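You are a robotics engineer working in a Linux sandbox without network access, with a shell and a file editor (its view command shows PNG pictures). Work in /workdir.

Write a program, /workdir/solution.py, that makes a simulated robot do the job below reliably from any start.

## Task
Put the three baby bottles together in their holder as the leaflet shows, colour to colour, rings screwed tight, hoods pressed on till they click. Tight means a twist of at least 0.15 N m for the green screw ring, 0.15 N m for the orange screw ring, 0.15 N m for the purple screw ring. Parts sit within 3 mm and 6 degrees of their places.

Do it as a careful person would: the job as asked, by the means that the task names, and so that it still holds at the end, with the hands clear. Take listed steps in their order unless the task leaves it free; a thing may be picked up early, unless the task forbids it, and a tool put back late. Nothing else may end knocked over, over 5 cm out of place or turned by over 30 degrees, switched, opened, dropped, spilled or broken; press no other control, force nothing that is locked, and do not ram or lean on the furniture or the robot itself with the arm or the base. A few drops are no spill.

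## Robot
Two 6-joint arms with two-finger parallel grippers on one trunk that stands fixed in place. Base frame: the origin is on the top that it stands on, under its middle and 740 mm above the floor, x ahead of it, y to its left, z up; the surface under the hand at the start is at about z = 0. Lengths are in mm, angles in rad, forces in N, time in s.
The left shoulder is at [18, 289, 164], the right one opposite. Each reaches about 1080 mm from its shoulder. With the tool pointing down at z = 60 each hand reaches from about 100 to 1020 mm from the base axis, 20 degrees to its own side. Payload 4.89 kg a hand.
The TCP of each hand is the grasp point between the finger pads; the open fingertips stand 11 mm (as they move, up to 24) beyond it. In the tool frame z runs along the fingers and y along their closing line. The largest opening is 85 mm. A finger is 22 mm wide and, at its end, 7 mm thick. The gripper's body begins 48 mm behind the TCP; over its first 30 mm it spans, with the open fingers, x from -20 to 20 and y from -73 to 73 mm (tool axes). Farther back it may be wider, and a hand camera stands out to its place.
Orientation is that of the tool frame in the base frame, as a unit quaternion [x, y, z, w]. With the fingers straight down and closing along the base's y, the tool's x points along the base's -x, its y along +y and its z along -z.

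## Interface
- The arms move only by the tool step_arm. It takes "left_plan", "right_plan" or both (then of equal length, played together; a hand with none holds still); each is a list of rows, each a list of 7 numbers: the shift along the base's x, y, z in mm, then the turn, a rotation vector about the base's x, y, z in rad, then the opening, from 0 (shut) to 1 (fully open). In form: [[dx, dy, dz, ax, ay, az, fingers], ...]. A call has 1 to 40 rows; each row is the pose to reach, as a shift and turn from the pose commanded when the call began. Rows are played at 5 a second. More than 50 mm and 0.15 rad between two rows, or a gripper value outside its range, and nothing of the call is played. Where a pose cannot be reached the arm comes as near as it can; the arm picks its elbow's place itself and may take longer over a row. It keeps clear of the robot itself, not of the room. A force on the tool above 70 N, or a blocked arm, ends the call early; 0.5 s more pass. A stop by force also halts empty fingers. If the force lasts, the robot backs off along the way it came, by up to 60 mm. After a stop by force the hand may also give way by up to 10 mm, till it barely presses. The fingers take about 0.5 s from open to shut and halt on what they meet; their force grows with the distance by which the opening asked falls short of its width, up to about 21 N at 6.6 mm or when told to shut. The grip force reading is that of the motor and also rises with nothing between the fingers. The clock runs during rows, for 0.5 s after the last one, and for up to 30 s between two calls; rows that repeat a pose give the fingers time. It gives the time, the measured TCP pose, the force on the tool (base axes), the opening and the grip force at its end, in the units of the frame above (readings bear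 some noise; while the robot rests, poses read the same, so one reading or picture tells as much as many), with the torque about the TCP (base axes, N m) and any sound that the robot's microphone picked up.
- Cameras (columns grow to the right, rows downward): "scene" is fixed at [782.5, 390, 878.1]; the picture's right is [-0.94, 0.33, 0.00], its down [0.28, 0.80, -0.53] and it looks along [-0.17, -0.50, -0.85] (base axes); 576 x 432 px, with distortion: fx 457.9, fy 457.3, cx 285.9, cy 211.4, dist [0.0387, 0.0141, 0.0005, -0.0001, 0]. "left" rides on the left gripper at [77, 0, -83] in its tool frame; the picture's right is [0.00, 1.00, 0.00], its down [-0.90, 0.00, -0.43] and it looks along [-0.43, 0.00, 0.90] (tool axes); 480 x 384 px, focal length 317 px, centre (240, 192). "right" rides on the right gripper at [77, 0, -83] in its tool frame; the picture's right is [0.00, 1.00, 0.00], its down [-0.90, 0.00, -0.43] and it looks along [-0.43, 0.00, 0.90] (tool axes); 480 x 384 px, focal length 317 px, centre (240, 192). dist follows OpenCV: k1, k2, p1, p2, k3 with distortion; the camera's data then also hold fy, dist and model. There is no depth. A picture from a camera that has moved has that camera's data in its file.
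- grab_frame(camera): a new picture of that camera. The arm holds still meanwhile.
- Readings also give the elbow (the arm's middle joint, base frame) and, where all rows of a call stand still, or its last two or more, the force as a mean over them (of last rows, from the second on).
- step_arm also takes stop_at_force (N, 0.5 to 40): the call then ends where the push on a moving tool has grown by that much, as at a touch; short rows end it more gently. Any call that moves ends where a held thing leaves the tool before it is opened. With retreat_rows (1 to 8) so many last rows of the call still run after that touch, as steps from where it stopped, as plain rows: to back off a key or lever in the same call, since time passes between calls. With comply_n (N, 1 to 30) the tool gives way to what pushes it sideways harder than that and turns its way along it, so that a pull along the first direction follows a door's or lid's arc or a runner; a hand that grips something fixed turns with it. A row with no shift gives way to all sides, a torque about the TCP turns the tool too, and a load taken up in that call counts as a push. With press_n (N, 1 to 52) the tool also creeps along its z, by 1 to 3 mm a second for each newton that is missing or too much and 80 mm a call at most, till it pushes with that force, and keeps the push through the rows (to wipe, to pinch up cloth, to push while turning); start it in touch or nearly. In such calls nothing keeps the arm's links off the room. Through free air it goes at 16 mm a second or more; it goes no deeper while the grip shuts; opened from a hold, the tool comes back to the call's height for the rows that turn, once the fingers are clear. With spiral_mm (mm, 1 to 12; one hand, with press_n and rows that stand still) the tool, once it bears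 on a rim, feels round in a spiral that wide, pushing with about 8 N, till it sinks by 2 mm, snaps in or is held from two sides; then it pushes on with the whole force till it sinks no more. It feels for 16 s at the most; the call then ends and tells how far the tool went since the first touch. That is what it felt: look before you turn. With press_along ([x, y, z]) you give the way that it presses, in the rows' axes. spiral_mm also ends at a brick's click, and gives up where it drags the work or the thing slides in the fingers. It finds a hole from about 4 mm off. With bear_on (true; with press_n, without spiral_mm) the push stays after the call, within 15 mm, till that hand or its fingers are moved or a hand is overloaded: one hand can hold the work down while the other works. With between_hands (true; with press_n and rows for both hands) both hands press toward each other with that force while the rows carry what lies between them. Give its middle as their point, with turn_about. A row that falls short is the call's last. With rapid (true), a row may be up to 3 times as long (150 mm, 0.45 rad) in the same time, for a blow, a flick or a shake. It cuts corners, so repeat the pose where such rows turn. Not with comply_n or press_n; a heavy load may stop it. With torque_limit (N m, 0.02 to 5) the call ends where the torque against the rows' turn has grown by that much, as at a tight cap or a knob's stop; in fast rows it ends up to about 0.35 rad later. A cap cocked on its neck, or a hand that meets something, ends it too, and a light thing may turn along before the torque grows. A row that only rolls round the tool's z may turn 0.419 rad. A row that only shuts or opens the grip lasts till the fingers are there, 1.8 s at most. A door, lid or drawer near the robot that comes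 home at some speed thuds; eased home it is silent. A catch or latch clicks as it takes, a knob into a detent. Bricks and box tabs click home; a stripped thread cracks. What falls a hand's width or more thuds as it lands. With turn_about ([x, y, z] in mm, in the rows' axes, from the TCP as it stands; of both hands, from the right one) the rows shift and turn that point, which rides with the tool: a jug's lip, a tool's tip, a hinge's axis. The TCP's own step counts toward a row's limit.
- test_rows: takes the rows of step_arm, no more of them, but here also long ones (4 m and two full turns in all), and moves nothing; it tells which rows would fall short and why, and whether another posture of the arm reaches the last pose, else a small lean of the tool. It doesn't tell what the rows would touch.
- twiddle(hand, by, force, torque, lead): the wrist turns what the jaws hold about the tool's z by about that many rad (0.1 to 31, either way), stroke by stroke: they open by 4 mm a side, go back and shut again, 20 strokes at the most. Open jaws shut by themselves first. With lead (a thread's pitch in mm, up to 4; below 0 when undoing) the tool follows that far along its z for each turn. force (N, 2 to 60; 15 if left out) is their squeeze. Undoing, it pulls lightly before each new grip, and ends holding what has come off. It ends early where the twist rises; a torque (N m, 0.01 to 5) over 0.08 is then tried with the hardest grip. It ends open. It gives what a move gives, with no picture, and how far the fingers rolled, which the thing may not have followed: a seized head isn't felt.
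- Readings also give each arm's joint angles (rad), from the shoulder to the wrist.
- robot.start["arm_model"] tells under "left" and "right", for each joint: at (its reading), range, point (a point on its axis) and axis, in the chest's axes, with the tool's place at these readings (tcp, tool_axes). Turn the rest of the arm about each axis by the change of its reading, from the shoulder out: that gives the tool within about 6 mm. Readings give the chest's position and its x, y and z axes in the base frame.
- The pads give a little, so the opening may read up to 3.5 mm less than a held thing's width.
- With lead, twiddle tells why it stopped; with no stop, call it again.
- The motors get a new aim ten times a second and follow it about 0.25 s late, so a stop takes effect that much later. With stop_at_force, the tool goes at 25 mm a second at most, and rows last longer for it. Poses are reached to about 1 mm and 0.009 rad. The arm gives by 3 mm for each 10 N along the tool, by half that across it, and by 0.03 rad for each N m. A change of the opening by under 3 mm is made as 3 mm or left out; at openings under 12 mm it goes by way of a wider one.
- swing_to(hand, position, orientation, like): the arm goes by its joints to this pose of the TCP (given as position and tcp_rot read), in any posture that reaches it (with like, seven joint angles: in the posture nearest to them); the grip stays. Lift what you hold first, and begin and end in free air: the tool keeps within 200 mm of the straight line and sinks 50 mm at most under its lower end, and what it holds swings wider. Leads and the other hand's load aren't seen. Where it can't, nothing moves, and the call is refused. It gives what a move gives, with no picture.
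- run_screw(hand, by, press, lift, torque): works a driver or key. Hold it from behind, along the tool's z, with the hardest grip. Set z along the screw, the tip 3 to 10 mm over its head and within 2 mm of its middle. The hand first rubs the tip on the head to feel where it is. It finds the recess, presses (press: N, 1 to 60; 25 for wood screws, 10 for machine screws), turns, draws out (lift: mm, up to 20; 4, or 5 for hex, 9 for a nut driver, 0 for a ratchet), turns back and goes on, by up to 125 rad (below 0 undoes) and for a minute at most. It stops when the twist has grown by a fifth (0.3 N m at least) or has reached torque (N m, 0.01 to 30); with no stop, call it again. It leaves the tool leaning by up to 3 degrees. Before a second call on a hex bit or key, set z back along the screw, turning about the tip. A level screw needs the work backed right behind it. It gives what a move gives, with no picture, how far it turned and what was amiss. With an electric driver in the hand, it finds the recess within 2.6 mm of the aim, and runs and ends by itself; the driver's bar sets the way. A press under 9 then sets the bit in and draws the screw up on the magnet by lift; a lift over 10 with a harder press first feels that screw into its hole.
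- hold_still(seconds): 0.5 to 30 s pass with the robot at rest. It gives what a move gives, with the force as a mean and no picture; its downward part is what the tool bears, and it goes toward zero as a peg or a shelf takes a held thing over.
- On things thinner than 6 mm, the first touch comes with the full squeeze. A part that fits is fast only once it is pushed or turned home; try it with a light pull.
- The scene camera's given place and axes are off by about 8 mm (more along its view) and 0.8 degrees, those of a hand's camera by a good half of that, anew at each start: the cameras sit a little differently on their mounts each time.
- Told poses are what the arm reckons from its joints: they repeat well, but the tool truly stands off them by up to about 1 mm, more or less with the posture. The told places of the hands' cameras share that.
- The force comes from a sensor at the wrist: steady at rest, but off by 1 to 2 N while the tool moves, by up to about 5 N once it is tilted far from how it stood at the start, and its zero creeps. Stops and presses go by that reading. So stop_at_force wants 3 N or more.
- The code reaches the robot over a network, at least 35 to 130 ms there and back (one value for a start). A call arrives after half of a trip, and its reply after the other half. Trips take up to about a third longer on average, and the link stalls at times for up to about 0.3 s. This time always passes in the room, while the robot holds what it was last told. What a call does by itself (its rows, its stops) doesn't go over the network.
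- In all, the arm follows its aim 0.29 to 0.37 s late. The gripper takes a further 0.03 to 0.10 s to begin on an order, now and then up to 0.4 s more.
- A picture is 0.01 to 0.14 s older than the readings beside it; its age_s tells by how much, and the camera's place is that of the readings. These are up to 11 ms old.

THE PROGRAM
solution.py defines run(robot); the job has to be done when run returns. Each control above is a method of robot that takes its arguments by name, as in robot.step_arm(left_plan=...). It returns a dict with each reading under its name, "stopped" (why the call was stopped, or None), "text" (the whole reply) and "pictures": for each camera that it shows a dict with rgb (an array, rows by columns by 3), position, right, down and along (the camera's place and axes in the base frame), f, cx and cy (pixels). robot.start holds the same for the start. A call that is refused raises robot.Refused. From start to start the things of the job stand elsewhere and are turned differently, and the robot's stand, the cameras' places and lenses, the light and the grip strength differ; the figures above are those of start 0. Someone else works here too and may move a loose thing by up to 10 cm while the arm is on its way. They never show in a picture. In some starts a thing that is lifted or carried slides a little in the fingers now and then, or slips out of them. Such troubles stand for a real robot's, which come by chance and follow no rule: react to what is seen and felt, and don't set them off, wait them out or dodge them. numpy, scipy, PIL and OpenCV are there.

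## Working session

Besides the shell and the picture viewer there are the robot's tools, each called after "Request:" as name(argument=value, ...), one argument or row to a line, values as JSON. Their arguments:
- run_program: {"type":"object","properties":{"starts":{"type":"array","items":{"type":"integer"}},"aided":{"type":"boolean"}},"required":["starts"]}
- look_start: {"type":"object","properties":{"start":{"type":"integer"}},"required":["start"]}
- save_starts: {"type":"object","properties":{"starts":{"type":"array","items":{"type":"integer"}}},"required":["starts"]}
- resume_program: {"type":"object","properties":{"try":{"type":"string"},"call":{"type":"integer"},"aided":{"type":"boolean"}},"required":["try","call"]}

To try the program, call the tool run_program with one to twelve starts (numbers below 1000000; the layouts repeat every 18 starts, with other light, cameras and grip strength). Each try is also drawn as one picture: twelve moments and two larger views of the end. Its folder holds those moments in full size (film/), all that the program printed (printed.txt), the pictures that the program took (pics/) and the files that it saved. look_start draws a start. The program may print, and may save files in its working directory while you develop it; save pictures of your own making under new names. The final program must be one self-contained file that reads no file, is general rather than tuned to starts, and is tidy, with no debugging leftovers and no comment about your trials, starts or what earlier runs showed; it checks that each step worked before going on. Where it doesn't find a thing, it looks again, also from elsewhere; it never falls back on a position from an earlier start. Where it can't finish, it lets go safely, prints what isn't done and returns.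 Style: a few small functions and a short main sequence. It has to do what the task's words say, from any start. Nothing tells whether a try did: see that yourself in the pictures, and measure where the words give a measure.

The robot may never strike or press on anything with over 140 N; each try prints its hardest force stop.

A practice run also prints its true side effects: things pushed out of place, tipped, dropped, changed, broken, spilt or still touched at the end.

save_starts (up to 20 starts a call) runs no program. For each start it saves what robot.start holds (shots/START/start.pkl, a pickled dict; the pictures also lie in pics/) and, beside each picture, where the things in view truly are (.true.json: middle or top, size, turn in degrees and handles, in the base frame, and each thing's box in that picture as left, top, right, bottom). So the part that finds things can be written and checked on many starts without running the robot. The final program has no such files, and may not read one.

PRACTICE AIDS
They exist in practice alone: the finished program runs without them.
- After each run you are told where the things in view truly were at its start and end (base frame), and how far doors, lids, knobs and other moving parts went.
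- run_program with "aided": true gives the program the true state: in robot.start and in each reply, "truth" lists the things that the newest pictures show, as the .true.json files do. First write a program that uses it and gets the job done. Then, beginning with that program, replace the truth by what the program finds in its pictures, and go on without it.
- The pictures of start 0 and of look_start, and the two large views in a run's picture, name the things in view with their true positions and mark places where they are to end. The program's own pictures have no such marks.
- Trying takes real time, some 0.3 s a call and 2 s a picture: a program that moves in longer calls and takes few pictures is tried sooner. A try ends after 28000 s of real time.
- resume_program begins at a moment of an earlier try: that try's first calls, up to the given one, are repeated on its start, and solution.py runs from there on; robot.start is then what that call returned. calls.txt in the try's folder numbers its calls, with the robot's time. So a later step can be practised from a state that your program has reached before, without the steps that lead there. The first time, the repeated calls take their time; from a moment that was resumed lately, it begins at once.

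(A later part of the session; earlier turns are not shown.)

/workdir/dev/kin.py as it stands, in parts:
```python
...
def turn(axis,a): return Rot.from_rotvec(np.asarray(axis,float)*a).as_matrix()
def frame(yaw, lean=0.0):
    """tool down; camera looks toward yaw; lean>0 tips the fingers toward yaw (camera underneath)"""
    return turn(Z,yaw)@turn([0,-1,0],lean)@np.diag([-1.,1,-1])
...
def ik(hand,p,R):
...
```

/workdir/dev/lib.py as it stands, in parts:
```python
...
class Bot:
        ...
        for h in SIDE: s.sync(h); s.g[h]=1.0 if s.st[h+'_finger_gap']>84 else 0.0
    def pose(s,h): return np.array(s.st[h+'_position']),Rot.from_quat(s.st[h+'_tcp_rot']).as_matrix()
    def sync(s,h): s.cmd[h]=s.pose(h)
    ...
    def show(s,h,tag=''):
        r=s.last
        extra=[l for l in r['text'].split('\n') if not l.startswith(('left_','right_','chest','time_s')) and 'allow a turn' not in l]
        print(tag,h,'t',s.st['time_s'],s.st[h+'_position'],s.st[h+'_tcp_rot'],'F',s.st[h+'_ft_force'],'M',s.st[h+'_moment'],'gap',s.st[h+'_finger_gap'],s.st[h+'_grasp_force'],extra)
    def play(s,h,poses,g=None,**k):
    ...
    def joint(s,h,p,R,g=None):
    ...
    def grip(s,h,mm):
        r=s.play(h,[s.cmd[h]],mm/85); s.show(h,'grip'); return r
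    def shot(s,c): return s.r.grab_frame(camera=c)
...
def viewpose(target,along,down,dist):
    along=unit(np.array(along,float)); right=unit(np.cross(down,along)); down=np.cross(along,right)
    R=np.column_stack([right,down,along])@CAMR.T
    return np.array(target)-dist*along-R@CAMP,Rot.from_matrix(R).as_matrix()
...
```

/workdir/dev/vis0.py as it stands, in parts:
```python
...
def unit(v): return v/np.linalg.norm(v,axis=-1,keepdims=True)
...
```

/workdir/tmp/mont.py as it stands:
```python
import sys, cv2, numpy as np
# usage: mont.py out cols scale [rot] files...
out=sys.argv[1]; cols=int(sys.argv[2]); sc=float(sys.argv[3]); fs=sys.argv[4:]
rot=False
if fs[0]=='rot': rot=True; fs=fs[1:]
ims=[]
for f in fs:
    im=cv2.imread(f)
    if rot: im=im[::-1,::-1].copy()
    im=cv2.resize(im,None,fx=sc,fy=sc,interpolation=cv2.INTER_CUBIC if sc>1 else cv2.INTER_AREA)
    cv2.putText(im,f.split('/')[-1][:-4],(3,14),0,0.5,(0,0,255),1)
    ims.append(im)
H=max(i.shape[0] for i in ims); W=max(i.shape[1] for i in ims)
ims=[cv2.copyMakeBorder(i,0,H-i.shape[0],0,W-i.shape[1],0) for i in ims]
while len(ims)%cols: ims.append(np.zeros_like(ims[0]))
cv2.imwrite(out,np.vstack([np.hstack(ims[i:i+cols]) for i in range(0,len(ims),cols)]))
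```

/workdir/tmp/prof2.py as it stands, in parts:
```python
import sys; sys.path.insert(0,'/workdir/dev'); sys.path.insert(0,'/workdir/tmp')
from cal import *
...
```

Request:
run_program(
  starts=[1],
  aided=true,
)

```text
start 1: the program ran to its end; ended at 90 s after 69 calls; force stops 0; side effects: daycare green ring is still touched; picture: runs/007_start1/film.png
truly, at the start (base frame, mm): bottle holder middle [499.0, -111.0, 19.0], turned -110.0 degrees; green banded bottle middle [651.0, 253.0, 55.0], turned -178.0 degrees; vent tube middle [670.0, 91.0, 11.0], turned 51.0 degrees; rubber teat middle [669.0, -328.0, 22.0], turned -155.0 degrees; orange banded bottle middle [665.0, -255.0, 55.0], turned 90.0 degrees; vent tube middle [613.0, 137.0, 11.0], turned 141.0 degrees; rubber teat middle [588.0, -328.0, 22.0], turned -167.0 degrees; purple banded bottle middle [666.0, -409.0, 55.0], turned -67.0 degrees; vent tube middle [573.0, 243.0, 11.0], turned -129.0 degrees; rubber teat middle [462.0, 106.0, 22.0], turned 16.0 degrees; green screw ring middle [540.0, 110.0, 11.0], turned -180.0 degrees; green bottle hood middle [495.0, 230.0, 23.0], turned 90.0 degrees; orange screw ring middle [540.0, 170.0, 11.0], turned 90.0 degrees; orange bottle hood middle [475.0, 170.0, 23.0], turned 90.0 degrees; purple screw ring middle [381.0, 117.0, 11.0], turned 121.0 degrees; purple bottle hood middle [435.0, 230.0, 23.0], turned 0.0 degrees
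truly, at the end (base frame, mm): bottle holder middle [499.0, -111.0, 19.0], turned -110.0 degrees; green banded bottle middle [532.0, -33.0, 67.0], turned 173.0 degrees; vent tube middle [670.0, 91.0, 11.0], turned 51.0 degrees; rubber teat middle [669.0, -328.0, 22.0], turned -155.0 degrees; orange banded bottle middle [665.0, -255.0, 55.0], turned 90.0 degrees; vent tube middle [532.0, -33.0, 89.0], turned 93.0 degrees; rubber teat middle [588.0, -328.0, 22.0], turned -167.0 degrees; purple banded bottle middle [666.0, -409.0, 55.0], turned -67.0 degrees; vent tube middle [573.0, 243.0, 11.0], turned -129.0 degrees; rubber teat middle [531.0, -32.0, 146.0], turned 8.0 degrees; green screw ring middle [532.0, -33.0, 125.0], turned -19.0 degrees; green bottle hood middle [495.0, 230.0, 23.0], turned 90.0 degrees; orange screw ring middle [540.0, 170.0, 11.0], turned 90.0 degrees; orange bottle hood middle [475.0, 170.0, 23.0], turned 90.0 degrees; purple screw ring middle [381.0, 117.0, 11.0], turned 121.0 degrees; purple bottle hood middle [435.0, 230.0, 23.0], turned 0.0 degrees
  T green banded bottle [531.0, -33.0, 67.0] 176.0 0 {}
    T vent tube [531.0, -33.0, 89.0] 96.0 0 {}
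    T rubber teat [531.0, -32.0, 146.0] 11.0 0 {}
    T green screw ring [531.0, -33.0, 126.0] 93.0 0 {}
STOP left t 84.4 [530.7, -33.7, 137.9] [0.529, 0.849, -0.001, 0.0] F [-0.2, -0.2, 4.8] M [0.04, 0.05, 0.02] gap 47.5 42.4 []
turn left t 84.4 [530.7, -33.7, 137.9] [0.529, 0.849, -0.001, 0.0] F [-0.2, -0.2, 4.8] M [0.04, 0.05, 0.02] gap 47.5 42.4 []
    T green banded bottle [531.0, -33.0, 67.0] 175.0 0 {}
    T vent tube [531.0, -33.0, 89.0] 95.0 0 {}
    T rubber teat [531.0, -32.0, 146.0] 10.0 0 {}
    T green screw ring [531.0, -32.0, 126.0] 70.0 0 {}
STOP left t 85.7 [530.6, -33.8, 137.7] [0.684, 0.73, -0.001, 0.0] F [0.7, -0.1, 4.7] M [0.05, 0.22, 0.03] gap 47.5 42.6 []
turn left t 85.7 [530.6, -33.8, 137.7] [0.684, 0.73, -0.001, 0.0] F [0.7, -0.1, 4.7] M [0.05, 0.22, 0.03] gap 47.5 42.6 []
    T green banded bottle [531.0, -33.0, 67.0] 175.0 0 {}
    T vent tube [531.0, -33.0, 89.0] 95.0 0 {}
    T rubber teat [531.0, -32.0, 146.0] 10.0 0 {}
    T green screw ring [531.0, -33.0, 126.0] 48.0 0 {}
STOP left t 87.0 [530.6, -33.9, 137.4] [0.812, 0.584, -0.001, -0.001] F [0.2, 0.7, 4.9] M [0.0, 0.12, 0.03] gap 47.5 42.6 []
turn left t 87.0 [530.6, -33.9, 137.4] [0.812, 0.584, -0.001, -0.001] F [0.2, 0.7, 4.9] M [0.0, 0.12, 0.03] gap 47.5 42.6 []
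    T green banded bottle [531.0, -33.0, 67.0] 175.0 0 {}
    T vent tube [531.0, -33.0, 89.0] 94.0 0 {}
    T rubber teat [531.0, -32.0, 146.0] 10.0 0 {}
    T green screw ring [531.0, -33.0, 126.0] 26.0 0 {}
STOP left t 88.3 [530.6, -34.0, 137.2] [0.91, 0.414, 0.0, -0.001] F [-0.2, 0.2, 4.8] M [0.05, 0.1, 0.01] gap 47.5 42.3 []
turn left t 88.3 [530.6, -34.0, 137.2] [0.91, 0.414, 0.0, -0.001] F [-0.2, 0.2, 4.8] M [0.05, 0.1, 0.01] gap 47.5 42.3 []
    T green banded bottle [531.0, -33.0, 67.0] 174.0 0 {}
    T vent tube [531.0, -33.0, 89.0] 94.0 0 {}
    T rubber teat [531.0, -32.0, 146.0] 9.0 0 {}
    T green screw ring [531.0, -33.0, 125.0] 3.0 0 {}
STOP left t 89.6 [530.7, -33.9, 137.3] [0.974, 0.228, 0.001, -0.001] F [-0.1, 0.9, 4.8] M [-0.02, 0.07, 0.03] gap 47.5 42.7 []
turn left t 89.6 [530.7, -33.9, 137.3] [0.974, 0.228, 0.001, -0.001] F [-0.1, 0.9, 4.8] M [-0.02, 0.07, 0.03] gap 47.5 42.7 []
    T green banded bottle [532.0, -33.0, 67.0] 173.0 0 {}
    T vent tube [532.0, -33.0, 89.0] 93.0 0 {}
    T rubber teat [531.0, -32.0, 146.0] 8.0 0 {}
    T green screw ring [532.0, -33.0, 125.0] -19.0 0 {}
```

```bash
cd /workdir; cat > tmp/p.sh <<'E'
#!/bin/bash
grep -v '^STOP' $1/printed.txt | sed -e 's/the commanded pose is.*//' | cut -c1-${2:-260}
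E
chmod +x tmp/p.sh; tmp/p.sh runs/007_start1 | awk '/^turn/{n++} n==0 || !/vent|teat/' | head -52; tail -16 runs/007_start1/calls.txt | head -6;  F=($(ls runs/007_start1/pics/*.png | grep -v 000_)); python3 tmp/mont.py tmp/b.png 5 0.75 ${F[@]:0:13}
```

```text
grip left t 7.0 [651.3, 252.7, 120.4] [0.001, 1.0, 0.0, 0.001] F [0.7, 0.4, 1.6] M [-0.05, 0.09, 0.0] gap 38.0 42.9 []
bottle down left t 14.9 [530.8, -33.8, 132.5] [0.001, 1.0, 0.0, 0.001] F [0.6, 0.4, 1.5] M [-0.07, 0.07, 0.02] gap 38.0 42.8 ["stopped in row 9 (left hand): the force on the tool changed by as much as was asked; the commanded pose now lies on the row's line, a
    T green banded bottle [531.0, -33.0, 67.0] -178.0 0 {}
grip left t 16.0 [530.8, -33.8, 132.5] [0.001, 1.0, 0.0, 0.001] F [0.7, 0.4, 1.1] M [-0.06, 0.09, 0.01] gap 60.8 0.0 []
bottle left t 17.3 [530.9, -33.7, 230.2] [0.001, 1.0, 0.0, 0.001] F [0.3, -0.7, 0.3] M [0.09, 0.05, 0.0] gap 60.8 0.1 []
    T green banded bottle [531.0, -34.0, 67.0] -178.0 0 {}
[-0.014 -0.707 -0.707]
grip left t 24.9 [612.3, 182.5, 29.6] [-0.647, 0.659, -0.27, -0.273] F [1.7, 1.8, 2.7] M [0.02, 0.1, -0.13] gap 36.0 43.3 []
vent down left t 34.5 [530.6, -42.2, 144.8] [-0.669, 0.684, 0.203, 0.209] F [-1.7, -0.4, 0.5] M [0.01, -0.17, -0.14] gap 36.0 42.6 ["stopped in row 7 (left hand): the force on the tool changed by as much as was asked; the commanded pose now lies on the row's l
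    T green banded bottle [531.0, -33.0, 67.0] -178.0 0 {}
    T vent tube [531.0, -32.0, 95.0] 102.0 0 {}
flange z [530.781 -33.523 131.958]
grip left t 35.6 [530.6, -42.4, 145.4] [-0.669, 0.684, 0.203, 0.209] F [-1.8, 0.3, 0.3] M [-0.03, -0.21, -0.16] gap 55.2 0.0 []
vent left t 40.3 [530.8, -32.5, 200.7] [-0.002, 1.0, 0.001, 0.002] F [0.4, 0.5, 0.1] M [-0.07, 0.04, 0.0] gap 55.2 0.0 []
    T green banded bottle [531.0, -33.0, 67.0] -178.0 0 {}
    T vent tube [531.0, -34.0, 89.0] 102.0 0 {}
grip left t 46.4 [461.8, 106.7, 31.7] [-0.296, 0.955, 0.001, 0.0] F [0.1, -0.4, 0.9] M [0.04, 0.03, 0.0] gap 23.5 4.4 []
teat down left t 54.5 [530.8, -33.1, 155.5] [-0.296, 0.955, 0.001, 0.0] F [0.4, 0.6, 1.0] M [-0.11, 0.04, 0.01] gap 23.5 4.9 ["stopped in row 5 (left hand): the force on the tool changed by as much as was asked; the commanded pose now lies on the row's line, a
    T green banded bottle [531.0, -33.0, 67.0] -178.0 0 {}
    T vent tube [531.0, -34.0, 89.0] 102.0 0 {}
    T rubber teat [531.0, -33.0, 146.0] 17.0 0 {}
grip left t 55.6 [530.8, -33.1, 155.4] [-0.296, 0.955, 0.001, 0.0] F [0.4, 0.9, 0.4] M [-0.14, 0.05, 0.01] gap 45.2 0.2 []
teat left t 56.8 [530.5, -32.8, 230.1] [-0.296, 0.955, 0.001, 0.0] F [0.5, 0.3, -0.1] M [-0.04, 0.06, -0.01] gap 45.2 0.1 []
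    T green banded bottle [531.0, -33.0, 67.0] -178.0 0 {}
    T vent tube [531.0, -34.0, 89.0] 102.0 0 {}
    T rubber teat [531.0, -33.0, 146.0] 17.0 0 {}
grip left t 63.3 [539.8, 109.9, 22.9] [-0.391, 0.92, 0.0, 0.0] F [1.1, -0.2, 0.4] M [0.0, 0.16, -0.01] gap 47.5 42.6 []
ring down left t 73.5 [530.9, -33.2, 139.9] [0.841, -0.54, 0.0, -0.001] F [0.3, -0.7, 1.6] M [0.09, 0.03, 0.02] gap 47.5 43.0 ["stopped in row 10 (left hand): the force on the tool changed by as much as was asked; the commanded pose now lies on the row's line,
    T green banded bottle [532.0, -33.0, 67.0] -178.0 0 {}
    T vent tube [532.0, -33.0, 89.0] 102.0 0 {}
    T rubber teat [531.0, -32.0, 146.0] 17.0 0 {}
    T green screw ring [532.0, -33.0, 128.0] -111.0 0 {}
CALLS END A
turn left t 74.9 [531.2, -33.4, 139.6] [0.722, -0.692, 0.001, -0.001] F [0.1, 0.4, 7.0] M [0.06, 0.15, 0.01] gap 47.5 42.8 []
    T green banded bottle [532.0, -33.0, 67.0] 179.0 0 {}
    T green screw ring [532.0, -33.0, 128.0] -133.0 0 {}
turn left t 76.2 [531.0, -33.1, 139.4] [-0.574, 0.819, -0.002, 0.001] F [1.0, -0.5, 5.4] M [-0.12, 0.02, 0.01] gap 47.5 42.4 []
    T green banded bottle [531.0, -33.0, 67.0] 179.0 0 {}
    T green screw ring [531.0, -33.0, 127.0] -156.0 0 {}
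turn left t 77.5 [531.3, -33.4, 139.2] [-0.403, 0.915, -0.001, 0.0] F [0.4, -0.1, 6.1] M [0.03, 0.11, 0.03] gap 47.5 42.6 []
    T green banded bottle [531.0, -33.0, 67.0] 178.0 0 {}
    T green screw ring [531.0, -33.0, 127.0] -178.0 0 {}
turn left t 78.9 [531.2, -33.5, 139.0] [-0.22, 0.976, 0.0, 0.0] F [0.2, 0.7, 5.3] M [-0.06, 0.11, 0.01] gap 47.5 42.5 []
    T green banded bottle [531.0, -33.0, 67.0] 177.0 0 {}
    T green screw ring [531.0, -33.0, 127.0] 160.0 0 {}
turn left t 80.2 [531.2, -33.5, 138.8] [-0.025, 1.0, -0.001, 0.0] F [0.1, 0.0, 5.3] M [0.02, 0.12, 0.02] gap 47.5 42.6 []
    T green banded bottle [531.0, -33.0, 67.0] 177.0 0 {}
    T green screw ring [531.0, -33.0, 127.0] 137.0 0 {}
turn left t 81.7 [531.0, -33.6, 138.4] [0.169, 0.986, -0.001, 0.001] F [0.2, 0.6, 5.1] M [-0.06, 0.14, 0.02] gap 47.5 42.6 []
    T green banded bottle [531.0, -33.0, 67.0] 176.0 0 {}
    T green screw ring [531.0, -33.0, 127.0] 115.0 0 {}
turn left t 83.0 [531.0, -33.8, 138.1] [0.355, 0.935, -0.001, 0.0] F [-0.3, -0.3, 7.6] M [0.13, 0.14, 0.03] gap 47.5 42.8 []
54 71.0 s step_arm
55 71.0 s grab_frame
56 73.5 s step_arm
57 73.5 s grab_frame
58 74.9 s step_arm
59 76.2 s step_arm
```

View /workdir/tmp/b.png

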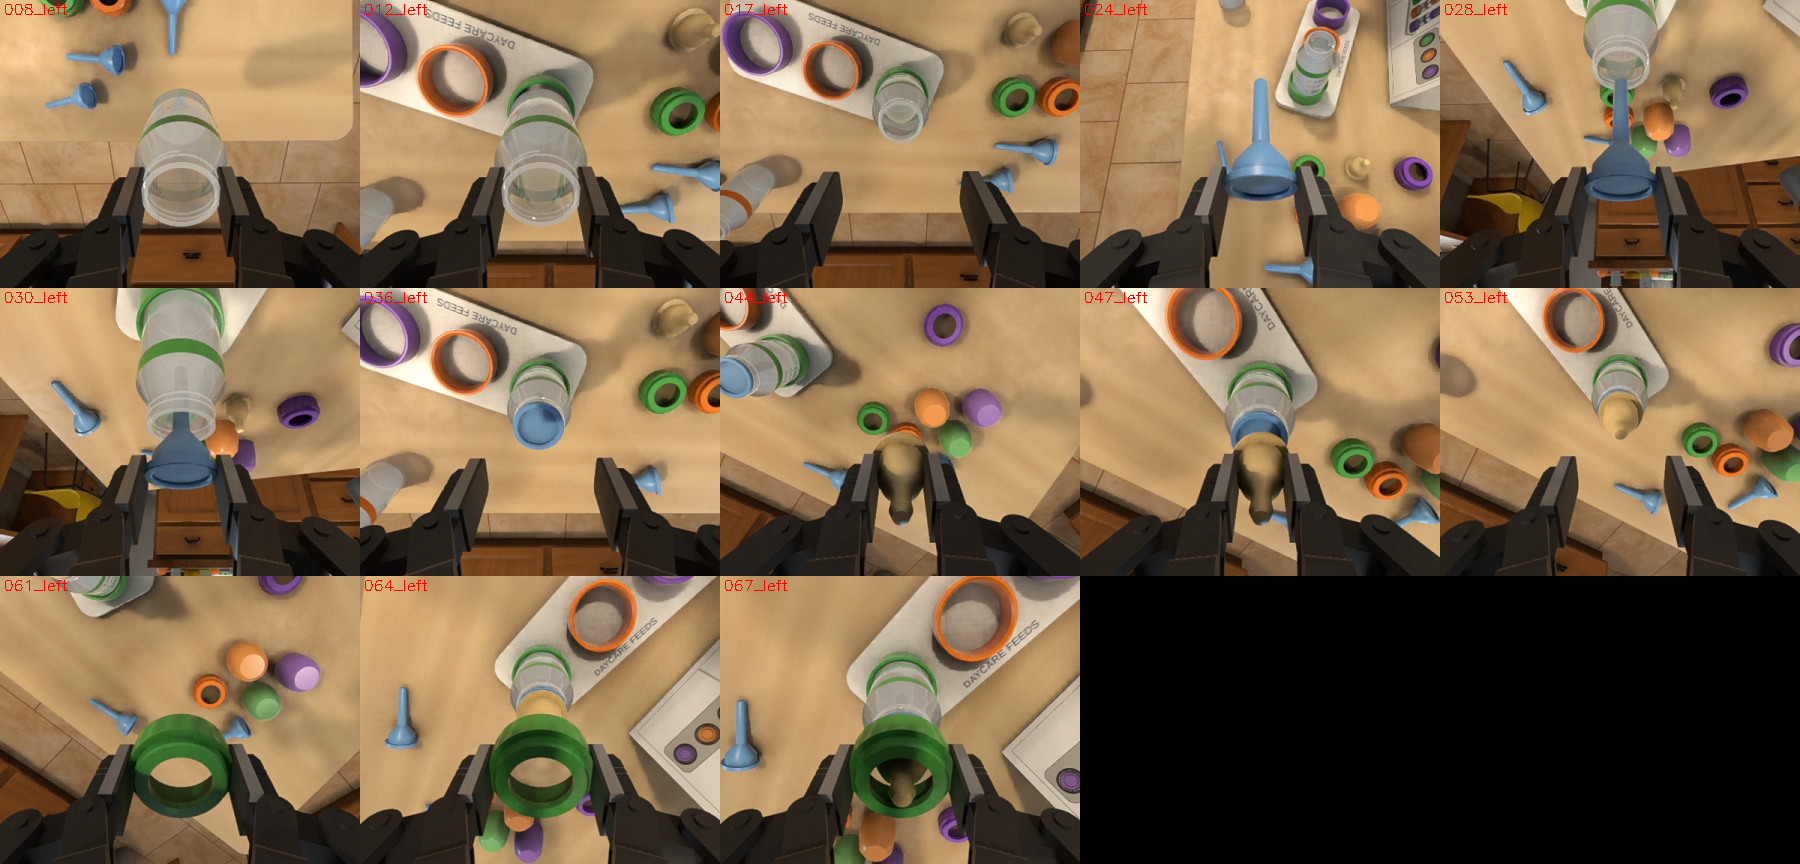

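```bash
cd /workdir; cat > solution.py <<'E'
import sys; sys.path.insert(0,'/workdir/dev')
from lib import *
def run(robot):
    b=Bot(robot); h='left'; S=np.array([530.7,-33.4,0]); A=lambda z:S+[0,0,z]
    def rep(tag):
        T={t['name']:t for t in b.st['truth']}
        print(tag,b.st[h+'_position'],'F',b.st[h+'_ft_force'],'M',b.st[h+'_moment'],[(T[n]['centre'][2],T[n]['yaw']) for n in('green banded bottle','green screw ring','bottle holder')],b.last['stopped'],[l for l in b.last['text'].split('\n') if 'sound' in l or 'hear' in l])
    b.show=lambda *a:None
    def back():
        b.grip(h,62); p=b.pose(h)[0]; b.joint(h,p,frame(2.6)); b.grip(h,0)
    back()
    for k in range(13):
        p,R=b.cmd[h]
        b.play(h,[(p,turn(Z,-0.13*(i+1))@R) for i in range(3)],press_n=6); rep('turn6')
    back()
    for F in (6,6,15,15,25,25,35,35,45,45):
        p,R=b.cmd[h]
        b.play(h,[(p,R)]*5,press_n=F)
        b.play(h,[(p,turn(Z,-0.05*(i+1))@R) for i in range(8)],press_n=F); rep(f'turn{F}')
    print(b.last['text'])
E
```

```text
(no output)
```

Request:
resume_program(
  try="007_start1",
  call=69,
  aided=true,
)

```text
start 1: the program crashed; ended at 91 s after 1 calls; force stops 0; side effects: none; picture: runs/008_start1/film.png
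truly, at the start (base frame, mm): bottle holder middle [499.0, -111.0, 19.0], turned -110.0 degrees; green banded bottle middle [651.0, 253.0, 55.0], turned -178.0 degrees; vent tube middle [670.0, 91.0, 11.0], turned 51.0 degrees; rubber teat middle [669.0, -328.0, 22.0], turned -155.0 degrees; orange banded bottle middle [665.0, -255.0, 55.0], turned 90.0 degrees; vent tube middle [613.0, 137.0, 11.0], turned 141.0 degrees; rubber teat middle [588.0, -328.0, 22.0], turned -167.0 degrees; purple banded bottle middle [666.0, -409.0, 55.0], turned -67.0 degrees; vent tube middle [573.0, 243.0, 11.0], turned -129.0 degrees; rubber teat middle [462.0, 106.0, 22.0], turned 16.0 degrees; green screw ring middle [540.0, 110.0, 11.0], turned -180.0 degrees; green bottle hood middle [495.0, 230.0, 23.0], turned 90.0 degrees; orange screw ring middle [540.0, 170.0, 11.0], turned 90.0 degrees; orange bottle hood middle [475.0, 170.0, 23.0], turned 90.0 degrees; purple screw ring middle [381.0, 117.0, 11.0], turned 121.0 degrees; purple bottle hood middle [435.0, 230.0, 23.0], turned 0.0 degrees
truly, at the end (base frame, mm): bottle holder middle [499.0, -111.0, 19.0], turned -110.0 degrees; green banded bottle middle [532.0, -33.0, 67.0], turned 173.0 degrees; vent tube middle [670.0, 91.0, 11.0], turned 51.0 degrees; rubber teat middle [669.0, -328.0, 22.0], turned -155.0 degrees; orange banded bottle middle [665.0, -255.0, 55.0], turned 90.0 degrees; vent tube middle [532.0, -33.0, 89.0], turned 93.0 degrees; rubber teat middle [588.0, -328.0, 22.0], turned -167.0 degrees; purple banded bottle middle [666.0, -409.0, 55.0], turned -67.0 degrees; vent tube middle [573.0, 243.0, 11.0], turned -129.0 degrees; rubber teat middle [531.0, -32.0, 146.0], turned 8.0 degrees; green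 screw ring middle [532.0, -33.0, 125.0], turned -19.0 degrees; green bottle hood middle [495.0, 230.0, 23.0], turned 90.0 degrees; orange screw ring middle [540.0, 170.0, 11.0], turned 90.0 degrees; orange bottle hood middle [475.0, 170.0, 23.0], turned 90.0 degrees; purple screw ring middle [381.0, 117.0, 11.0], turned 121.0 degrees; purple bottle hood middle [435.0, 230.0, 23.0], turned 0.0 degrees
Traceback (most recent call last):
  File "solution.py", line 11, in run
    back()
    ~~~~^^
  File "solution.py", line 10, in back
    b.grip(h,62); p=b.pose(h)[0]; b.joint(h,p,frame(2.6)); b.grip(h,0)
                                  ~~~~~~~^^^^^^^^^^^^^^^^
  File "/workdir/dev/lib.py", line 33, in joint
    assert q1 is not None and np.all(q1>LO) and np.all(q1<HI),(h,p,q1)
           ^^^^^^^^^^^^^^^^^^^^^^^^^^^^^^^^^^^^^^^^^^^^^^^^^^
AssertionError: ('left', array([530.6, -33.9, 137. ]), array([ 0.561,  0.452,  1.56 ,  2.012,  1.571, -3.122]))
```

```bash
cd /workdir; sed -i 's/frame(2.6)/frame(2.4)/' solution.py
```

```text
(no output)
```

Request:
resume_program(
  try="007_start1",
  call=69,
  aided=true,
)

```text
start 1: the program ran to its end; ended at 172 s after 41 calls; force stops 0; side effects: daycare green bottle is still touched; daycare green ring is still touched; picture: runs/009_start1/film.png
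truly, at the start (base frame, mm): bottle holder middle [499.0, -111.0, 19.0], turned -110.0 degrees; green banded bottle middle [651.0, 253.0, 55.0], turned -178.0 degrees; vent tube middle [670.0, 91.0, 11.0], turned 51.0 degrees; rubber teat middle [669.0, -328.0, 22.0], turned -155.0 degrees; orange banded bottle middle [665.0, -255.0, 55.0], turned 90.0 degrees; vent tube middle [613.0, 137.0, 11.0], turned 141.0 degrees; rubber teat middle [588.0, -328.0, 22.0], turned -167.0 degrees; purple banded bottle middle [666.0, -409.0, 55.0], turned -67.0 degrees; vent tube middle [573.0, 243.0, 11.0], turned -129.0 degrees; rubber teat middle [462.0, 106.0, 22.0], turned 16.0 degrees; green screw ring middle [540.0, 110.0, 11.0], turned -180.0 degrees; green bottle hood middle [495.0, 230.0, 23.0], turned 90.0 degrees; orange screw ring middle [540.0, 170.0, 11.0], turned 90.0 degrees; orange bottle hood middle [475.0, 170.0, 23.0], turned 90.0 degrees; purple screw ring middle [381.0, 117.0, 11.0], turned 121.0 degrees; purple bottle hood middle [435.0, 230.0, 23.0], turned 0.0 degrees
truly, at the end (base frame, mm): bottle holder middle [499.0, -111.0, 19.0], turned -110.0 degrees; green banded bottle middle [533.0, -33.0, 67.0], turned -1.0 degrees; vent tube middle [670.0, 91.0, 11.0], turned 51.0 degrees; rubber teat middle [669.0, -328.0, 22.0], turned -155.0 degrees; orange banded bottle middle [665.0, -255.0, 55.0], turned 90.0 degrees; rubber teat middle [588.0, -328.0, 22.0], turned -167.0 degrees; purple banded bottle middle [666.0, -409.0, 55.0], turned -67.0 degrees; vent tube middle [573.0, 243.0, 11.0], turned -129.0 degrees; rubber teat middle [532.0, -34.0, 145.0], turned -168.0 degrees; green screw ring middle [532.0, -33.0, 121.0], turned -164.0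 degrees; green bottle hood middle [495.0, 230.0, 23.0], turned 90.0 degrees; orange screw ring middle [540.0, 170.0, 11.0], turned 90.0 degrees; orange bottle hood middle [475.0, 170.0, 23.0], turned 90.0 degrees; purple bottle hood middle [435.0, 230.0, 23.0], turned 0.0 degrees; bottle set leaflet middle [260.0, -196.0, 133.0], turned 80.0 degrees
] F [-0.3, 0.4, 4.4] M [0.03, 0.18, 0.03] [(67.0, 169.0), (123.0, 117.0), (19.0, -110.0)] None []
turn6 [531.0, -33.6, 132.3] F [-0.9, 0.7, 6.9] M [0.05, 0.13, 0.03] [(67.0, 168.0), (122.0, 95.0), (19.0, -110.0)] None []
turn6 [530.8, -33.3, 132.1] F [-0.1, -1.1, 4.2] M [0.05, 0.0, 0.01] [(67.0, 168.0), (122.0, 72.0), (19.0, -110.0)] None []
turn6 [530.9, -33.1, 131.9] F [0.7, -0.5, 5.1] M [-0.03, 0.11, 0.01] [(67.0, 167.0), (122.0, 50.0), (19.0, -110.0)] None []
turn6 [531.6, -33.4, 129.8] F [1.1, 0.9, 5.1] M [-0.05, -0.06, 0.02] [(67.0, 160.0), (122.0, 27.0), (19.0, -110.0)] None []
turn6 [531.7, -33.4, 129.6] F [0.7, -0.1, 7.1] M [-0.25, 0.01, 0.02] [(67.0, 152.0), (122.0, 4.0), (19.0, -110.0)] None []
turn15 [532.1, -33.7, 129.3] F [0.1, 0.6, 14.6] M [-0.13, 0.07, 0.07] [(67.0, 143.0), (121.0, -18.0), (19.0, -110.0)] None []
turn15 [532.3, -33.7, 129.1] F [-0.8, 0.0, 15.9] M [0.02, 0.14, 0.07] [(67.0, 122.0), (121.0, -41.0), (19.0, -110.0)] None []
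turn25 [532.2, -33.6, 127.8] F [-2.0, 0.9, 24.0] M [-0.02, 0.17, 0.09] [(67.0, 103.0), (121.0, -62.0), (19.0, -110.0)] None []
turn25 [532.2, -34.0, 127.0] F [-0.5, -0.5, 22.6] M [0.08, 0.05, 0.14] [(67.0, 81.0), (121.0, -84.0), (19.0, -110.0)] None []
turn35 [532.8, -34.1, 118.5] F [-0.1, 1.4, 34.2] M [0.14, 0.28, 0.15] [(67.0, 66.0), (121.0, -100.0), (19.0, -110.0)] None []
turn35 [532.6, -34.2, 118.0] F [-1.0, 0.3, 36.7] M [0.06, 0.18, 0.18] [(67.0, 44.0), (121.0, -121.0), (19.0, -110.0)] None []
turn45 [532.6, -34.3, 117.9] F [-4.4, 1.4, 45.3] M [-0.04, 0.39, 0.3] [(67.0, 22.0), (121.0, -143.0), (19.0, -110.0)] None []
turn45 [532.0, -34.8, 117.7] F [-3.1, 0.2, 45.3] M [-0.01, 0.59, 0.32] [(67.0, -1.0), (121.0, -164.0), (19.0, -110.0)] None []
time_s: 171.8
left_position: [532.0, -34.8, 117.7]
left_tcp_rot: [0.695, 0.719, 0.0, 0.002]
left_ft_force: [-3.1, 0.2, 45.3]
left_moment: [-0.01, 0.59, 0.32]
left_finger_gap: 48.0
left_grasp_force: 40.4
left_joint angles: [0.56, 0.475, 0.0, 1.583, 2.061, 1.569, -0.977]
left_elbow: [220.9, 311.2, 541.9]
right_position: [499.5, -420.0, 380.6]
right_tcp_rot: [0.0, 1.0, 0.0, 0.001]
right_ft_force: [0.1, 0.2, 0.4]
right_moment: [-0.03, 0.03, 0.03]
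right_finger_gap: 85.2
right_grasp_force: 0.0
right_joint angles: [-0.311, -0.169, 0.0, 1.639, 1.471, 1.571, -0.311]
right_elbow: [-6.0, -392.1, 582.9]
left joints allow a turn about the tool's z of: [1.92, -4.014]
chest position: [-0.2, 0.1, 163.9]
chest axes: [[1.0, 0.0, 0.0008], [0.0, 1.0, -0.0001], [-0.0008, 0.0001, 1.0]]
```

```bash
cd /workdir; cat > solution.py <<'E'
import sys; sys.path.insert(0,'/workdir/dev')
from lib import *
def run(robot):
    b=Bot(robot)
    b.joint('right',[500,-420,420],frame(0))
    h='left'
    b.joint(h,[480,200,420],frame(0))
    for tgt,al,dist in (([260,-196,100],[-.3,-.3,-1],520),([260,-100,100],[0,-1,-.6],450),([0,0,100],[-1,-.3,-.6],500)):
        al=unit(np.array(al,float)); p,R=viewpose(tgt,al,[al[0],al[1],0],dist); print(p,ik(h,p,R))
        b.joint(h,p,R); r=b.shot(h); print([t for t in r['truth'] if 'leaf' in t['name']])
    b.joint(h,[480,420,420],frame(0)); b.shot('scene')
    h='right'
    for tgt,al,dist in (([260,-196,100],[-.3,.3,-1],520),([200,-350,100],[-.3,1,-.6],450)):
        al=unit(np.array(al,float)); p,R=viewpose(tgt,al,[al[0],al[1],0],dist); print(p,ik(h,p,R))
        b.joint(h,p,R); r=b.shot(h); print([t for t in r['truth'] if 'leaf' in t['name']])
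E
python3 - <<'E'
import sys; sys.path.insert(0,'/workdir/dev')
from lib import *
for h,tgt,al,dist in (('left',[260,-196,100],[-.3,-.3,-1],520),('left',[260,-100,100],[0,-1,-.6],450),('left',[0,0,100],[-1,-.3,-.6],500),('right',[260,-196,100],[-.3,.3,-1],520),('right',[200,-350,100],[-.3,1,-.6],450)):
    al=unit(np.array(al,float)); p,R=viewpose(tgt,al,[al[0],al[1],0],dist); print(p,ik(h,p,R))
E
```

```text
[ 351.784 -104.216  492.406] [ 0.856  0.319  0.812  1.128  1.614 -1.5  ]
[260.    175.834 304.881] [-0.122 -0.794  2.23   1.355  0.99  -1.717]
[309.368  92.811 324.569] [ 0.362 -0.05   1.663  1.112  1.218 -2.579]
[ 351.784 -287.784  492.406] [ 0.02  -0.395  1.504  1.139  1.602 -2.337]
[ 280.354 -617.846  299.655] [-1.228 -0.179  1.818  1.035  1.542 -3.099]
```

```bash
cd /workdir; ls; ls dev tmp runs; cat dev/kin.py; cat dev/lib.py; cat dev/u.py; cat solution.py
```

```text
dev
pics
runs
shots
solution.py
start0
tmp
dev:
__pycache__
kin.py
lib.py
u.py
vis0.py

runs:
002_start1
003_start1
004_start1
005_start1
006_start1
007_start1
008_start1
009_start1

tmp:
a.png
b.png
c.png
cal.py
cal1.npy
cal2.py
cal3.py
cal4.py
col.py
h.py
m.py
mont.py
o.py
p.sh
prof.py
prof2.py
sc0.png
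sc1.png
sc2.png
side.py
t.py
import numpy as np
from scipy.spatial.transform import Rotation as Rot
SIDE={'left':1,'right':-1}
Z=np.array([0.,0,1])
def unit(v): return v/np.linalg.norm(v,axis=-1,keepdims=True)
def turn(axis,a): return Rot.from_rotvec(np.asarray(axis,float)*a).as_matrix()
def frame(yaw, lean=0.0):
    """tool down; camera looks toward yaw; lean>0 tips the fingers toward yaw (camera underneath)"""
    return turn(Z,yaw)@turn([0,-1,0],lean)@np.diag([-1.,1,-1])
LO=np.array([-2.96,-1.65,0.04,-1.15,-2.96,-3.05]); HI=np.array([2.96,1.95,2.86,4.76,2.96,3.05])
def fk(hand,q):
    s=SIDE[hand]; psi=-s*q[0]
    u=np.array([np.cos(psi),np.sin(psi),0]); n=np.cross(Z,u)
    B=np.array([60.,420*s,164])
    E=B-7*s*n+425*(np.sin(q[1])*u+np.cos(q[1])*Z)
    W1=E+392*(np.sin(q[1]+q[2])*u+np.cos(q[1]+q[2])*Z)
    W2=W1-127*s*n
    th=q[1]+q[2]-q[3]; a=np.cos(th)*u-np.sin(th)*Z
    W3=W2+100*a
    zt=-s*np.cos(q[4])*n+np.sin(q[4])*np.cross(n,a)
    x0=-a; y0=np.cross(zt,x0)
    r=-s*q[5]
    xt=np.cos(r)*x0+np.sin(r)*y0
    return W3+242*zt,np.column_stack([xt,np.cross(zt,xt),zt]),(B-138*s*n,E,W1,W2,W3)
def ik(hand,p,R):
    s=SIDE[hand]; zt=R[:,2]; W=p-242*zt-np.array([60.,420*s,164])
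    d=np.hypot(W[0],W[1])
    if d<135: return None
    psi=np.arctan2(W[1],W[0])+s*np.arcsin(134/d)
    u=np.array([np.cos(psi),np.sin(psi),0]); n=np.cross(Z,u)
    a=unit(np.cross(zt,n)); w=W-100*a; r,h=w@u,w[2]
    c=(r*r+h*h-425**2-392**2)/(2*425*392)
    if abs(c)>1: return None
    q3=np.arccos(c); q2=np.arctan2(r,h)-np.arctan2(392*np.sin(q3),425+392*c)
    q4=(q2+q3-np.arctan2(-a[2],a@u)+1.3)%(2*np.pi)-1.3
    q6=-s*np.arctan2(R[:,0]@np.cross(zt,-a),R[:,0]@-a)
    return np.array([-s*psi,q2,q3,q4,np.arccos(-s*zt@n),q6])
import numpy as np
from kin import *
np.set_printoptions(precision=3,suppress=True,linewidth=200)
class Bot:
    def __init__(s,robot):
        s.r=robot; s.st=dict(robot.start); s.cmd={}; s.g={}
        for h in SIDE: s.sync(h); s.g[h]=1.0 if s.st[h+'_finger_gap']>84 else 0.0
    def pose(s,h): return np.array(s.st[h+'_position']),Rot.from_quat(s.st[h+'_tcp_rot']).as_matrix()
    def sync(s,h): s.cmd[h]=s.pose(h)
    def call(s,name,**k):
        r=getattr(s.r,name)(**k); s.st.update({a:b for a,b in r.items() if a!='pictures'}); s.last=r; return r
    def show(s,h,tag=''):
        r=s.last
        extra=[l for l in r['text'].split('\n') if not l.startswith(('left_','right_','chest','time_s')) and 'allow a turn' not in l]
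        print(tag,h,'t',s.st['time_s'],s.st[h+'_position'],s.st[h+'_tcp_rot'],'F',s.st[h+'_ft_force'],'M',s.st[h+'_moment'],'gap',s.st[h+'_finger_gap'],s.st[h+'_grasp_force'],extra)
    def play(s,h,poses,g=None,**k):
        if g is not None: s.g[h]=g
        for i in range(0,len(poses),40):
            p0,R0=s.cmd[h]; ch=poses[i:i+40]
            rows=[[*map(float,p-p0),*map(float,Rot.from_matrix(R@R0.T).as_rotvec()),float(s.g[h])] for p,R in ch]
            r=s.call('step_arm',**{h+'_plan':rows},**k)
            s.cmd[h]=ch[-1]
            if r['stopped'] or any('reach' in x for x in r) or 'press_n' in k:
                s.sync(h); s.show(h,'STOP'); break
        return r
    def line(s,h,p,R=None,step=40,g=None,**k):
        p0,R0=s.cmd[h]; R=R0 if R is None else R; p=np.array(p,float)
        rv=Rot.from_matrix(R@R0.T).as_rotvec()
        n=int(max(np.linalg.norm(p-p0)/step,np.linalg.norm(rv)/0.13))+1
        return s.play(h,[(p0+(p-p0)*t,Rot.from_rotvec(rv*t).as_matrix()@R0) for t in np.arange(1,n+1)/n],g,**k)
    def joint(s,h,p,R,g=None):
        q0=ik(h,*s.cmd[h]); q1=ik(h,np.array(p,float),R)
        assert q1 is not None and np.all(q1>LO) and np.all(q1<HI),(h,p,q1)
        n=2
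        while True:
            P=[fk(h,q0+(q1-q0)*t)[:2] for t in np.arange(n+1)/n]
            if all(np.linalg.norm(a[0]-b[0])<45 and Rot.from_matrix(a[1]@b[1].T).magnitude()<0.14 for a,b in zip(P,P[1:])): break
            n+=1
        if n>20 and Rot.from_matrix(P[0][1]@P[-1][1].T).magnitude()>-1:
            s.play(h,P[1:n//2+1],g); return s.play(h,P[n//2+1:],g)
        return s.play(h,P[1:],g)
    def grip(s,h,mm):
        r=s.play(h,[s.cmd[h]],mm/85); s.show(h,'grip'); return r
    def shot(s,c): return s.r.grab_frame(camera=c)
    def up(s,h,z): return s.line(h,[*s.cmd[h][0][:2],z])
CAMP=np.array([77.,0,-83]); CAMR=np.array([[0,1,0],[-0.9026,0,-0.4305],[-0.4305,0,0.9026]]).T
def viewpose(target,along,down,dist):
    along=unit(np.array(along,float)); right=unit(np.cross(down,along)); down=np.cross(along,right)
    R=np.column_stack([right,down,along])@CAMR.T
    return np.array(target)-dist*along-R@CAMP,Rot.from_matrix(R).as_matrix()
def find(robot_or_truth,name):
    return [t for t in robot_or_truth if name in t['name']]
def tr(b,*names,near=None):
    for t in b.st['truth']:
        if any(n in t['name'] for n in names) and (near is None or np.hypot(*(np.array(t['centre'][:2])-near[:2]))<40): print('    T',t['name'],t['centre'],t['yaw'],t['tilt'],{k:v for k,v in t.items() if k not in('name','centre','yaw','tilt','size','foot_top_z','box')})
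import json, pickle, numpy as np, cv2
def load(path):
    path=path[:-4] if path.endswith('.png') else path
    d=json.load(open(path+'.json'))
    d={k:(np.array(v) if isinstance(v,list) else v) for k,v in d.items()}
    d['rgb']=cv2.imread(path+'.png')[:,:,::-1].copy()
    return d
def start(s): return pickle.load(open(f'/workdir/shots/{s}/start.pkl','rb'))
def truth(s):
    T={}
    for c in ['scene','left','right']:
        for t in json.load(open(f'/workdir/shots/{s}/pics/000_{c}.true.json'))['things']:
            T[(t['name'],tuple(t['centre']))]=t
    return list(T.values())
def proj(p,X):
    d=np.asarray(X,float)-p['position']
    z=d@p['along']; x=d@p['right']/z; y=d@p['down']/z
    if 'dist' in p:
        r2=x*x+y*y; k=1+p['dist'][0]*r2+p['dist'][1]*r2*r2; x=x*k; y=y*k
    return np.stack([p['cx']+p['f']*x,p['cy']+p.get('fy',p['f'])*y],-1)
def ray(p,u,v):
    x=(u-p['cx'])/p['f']; y=(v-p['cy'])/p.get('fy',p['f'])
    if 'dist' in p:
        x0,y0=x,y
        for _ in range(5):
            r2=x*x+y*y; k=1+p['dist'][0]*r2+p['dist'][1]*r2*r2; x=x0/k; y=y0/k
    d=p['along']+x*p['right']+y*p['down']; return d/np.linalg.norm(d)
def onz(p,u,v,z=0):
    d=ray(p,u,v); return p['position']+d*(z-p['position'][2])/d[2]
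def ortho(p,z=0,x0=-200,x1=800,y0=-600,y1=600,res=2):
    X,Y=np.meshgrid(np.arange(x1,x0,-res),np.arange(y1,y0,-res),indexing='ij')
    uv=proj(p,np.stack([X,Y,np.full_like(X,z)],-1)).astype(np.float32)
    return cv2.remap(p['rgb'],uv[...,0],uv[...,1],cv2.INTER_LINEAR)
import sys; sys.path.insert(0,'/workdir/dev')
from lib import *
def run(robot):
    b=Bot(robot)
    b.joint('right',[500,-420,420],frame(0))
    h='left'
    b.joint(h,[480,200,420],frame(0))
    for tgt,al,dist in (([260,-196,100],[-.3,-.3,-1],520),([260,-100,100],[0,-1,-.6],450),([0,0,100],[-1,-.3,-.6],500)):
        al=unit(np.array(al,float)); p,R=viewpose(tgt,al,[al[0],al[1],0],dist); print(p,ik(h,p,R))
        b.joint(h,p,R); r=b.shot(h); print([t for t in r['truth'] if 'leaf' in t['name']])
    b.joint(h,[480,420,420],frame(0)); b.shot('scene')
    h='right'
    for tgt,al,dist in (([260,-196,100],[-.3,.3,-1],520),([200,-350,100],[-.3,1,-.6],450)):
        al=unit(np.array(al,float)); p,R=viewpose(tgt,al,[al[0],al[1],0],dist); print(p,ik(h,p,R))
        b.joint(h,p,R); r=b.shot(h); print([t for t in r['truth'] if 'leaf' in t['name']])
```

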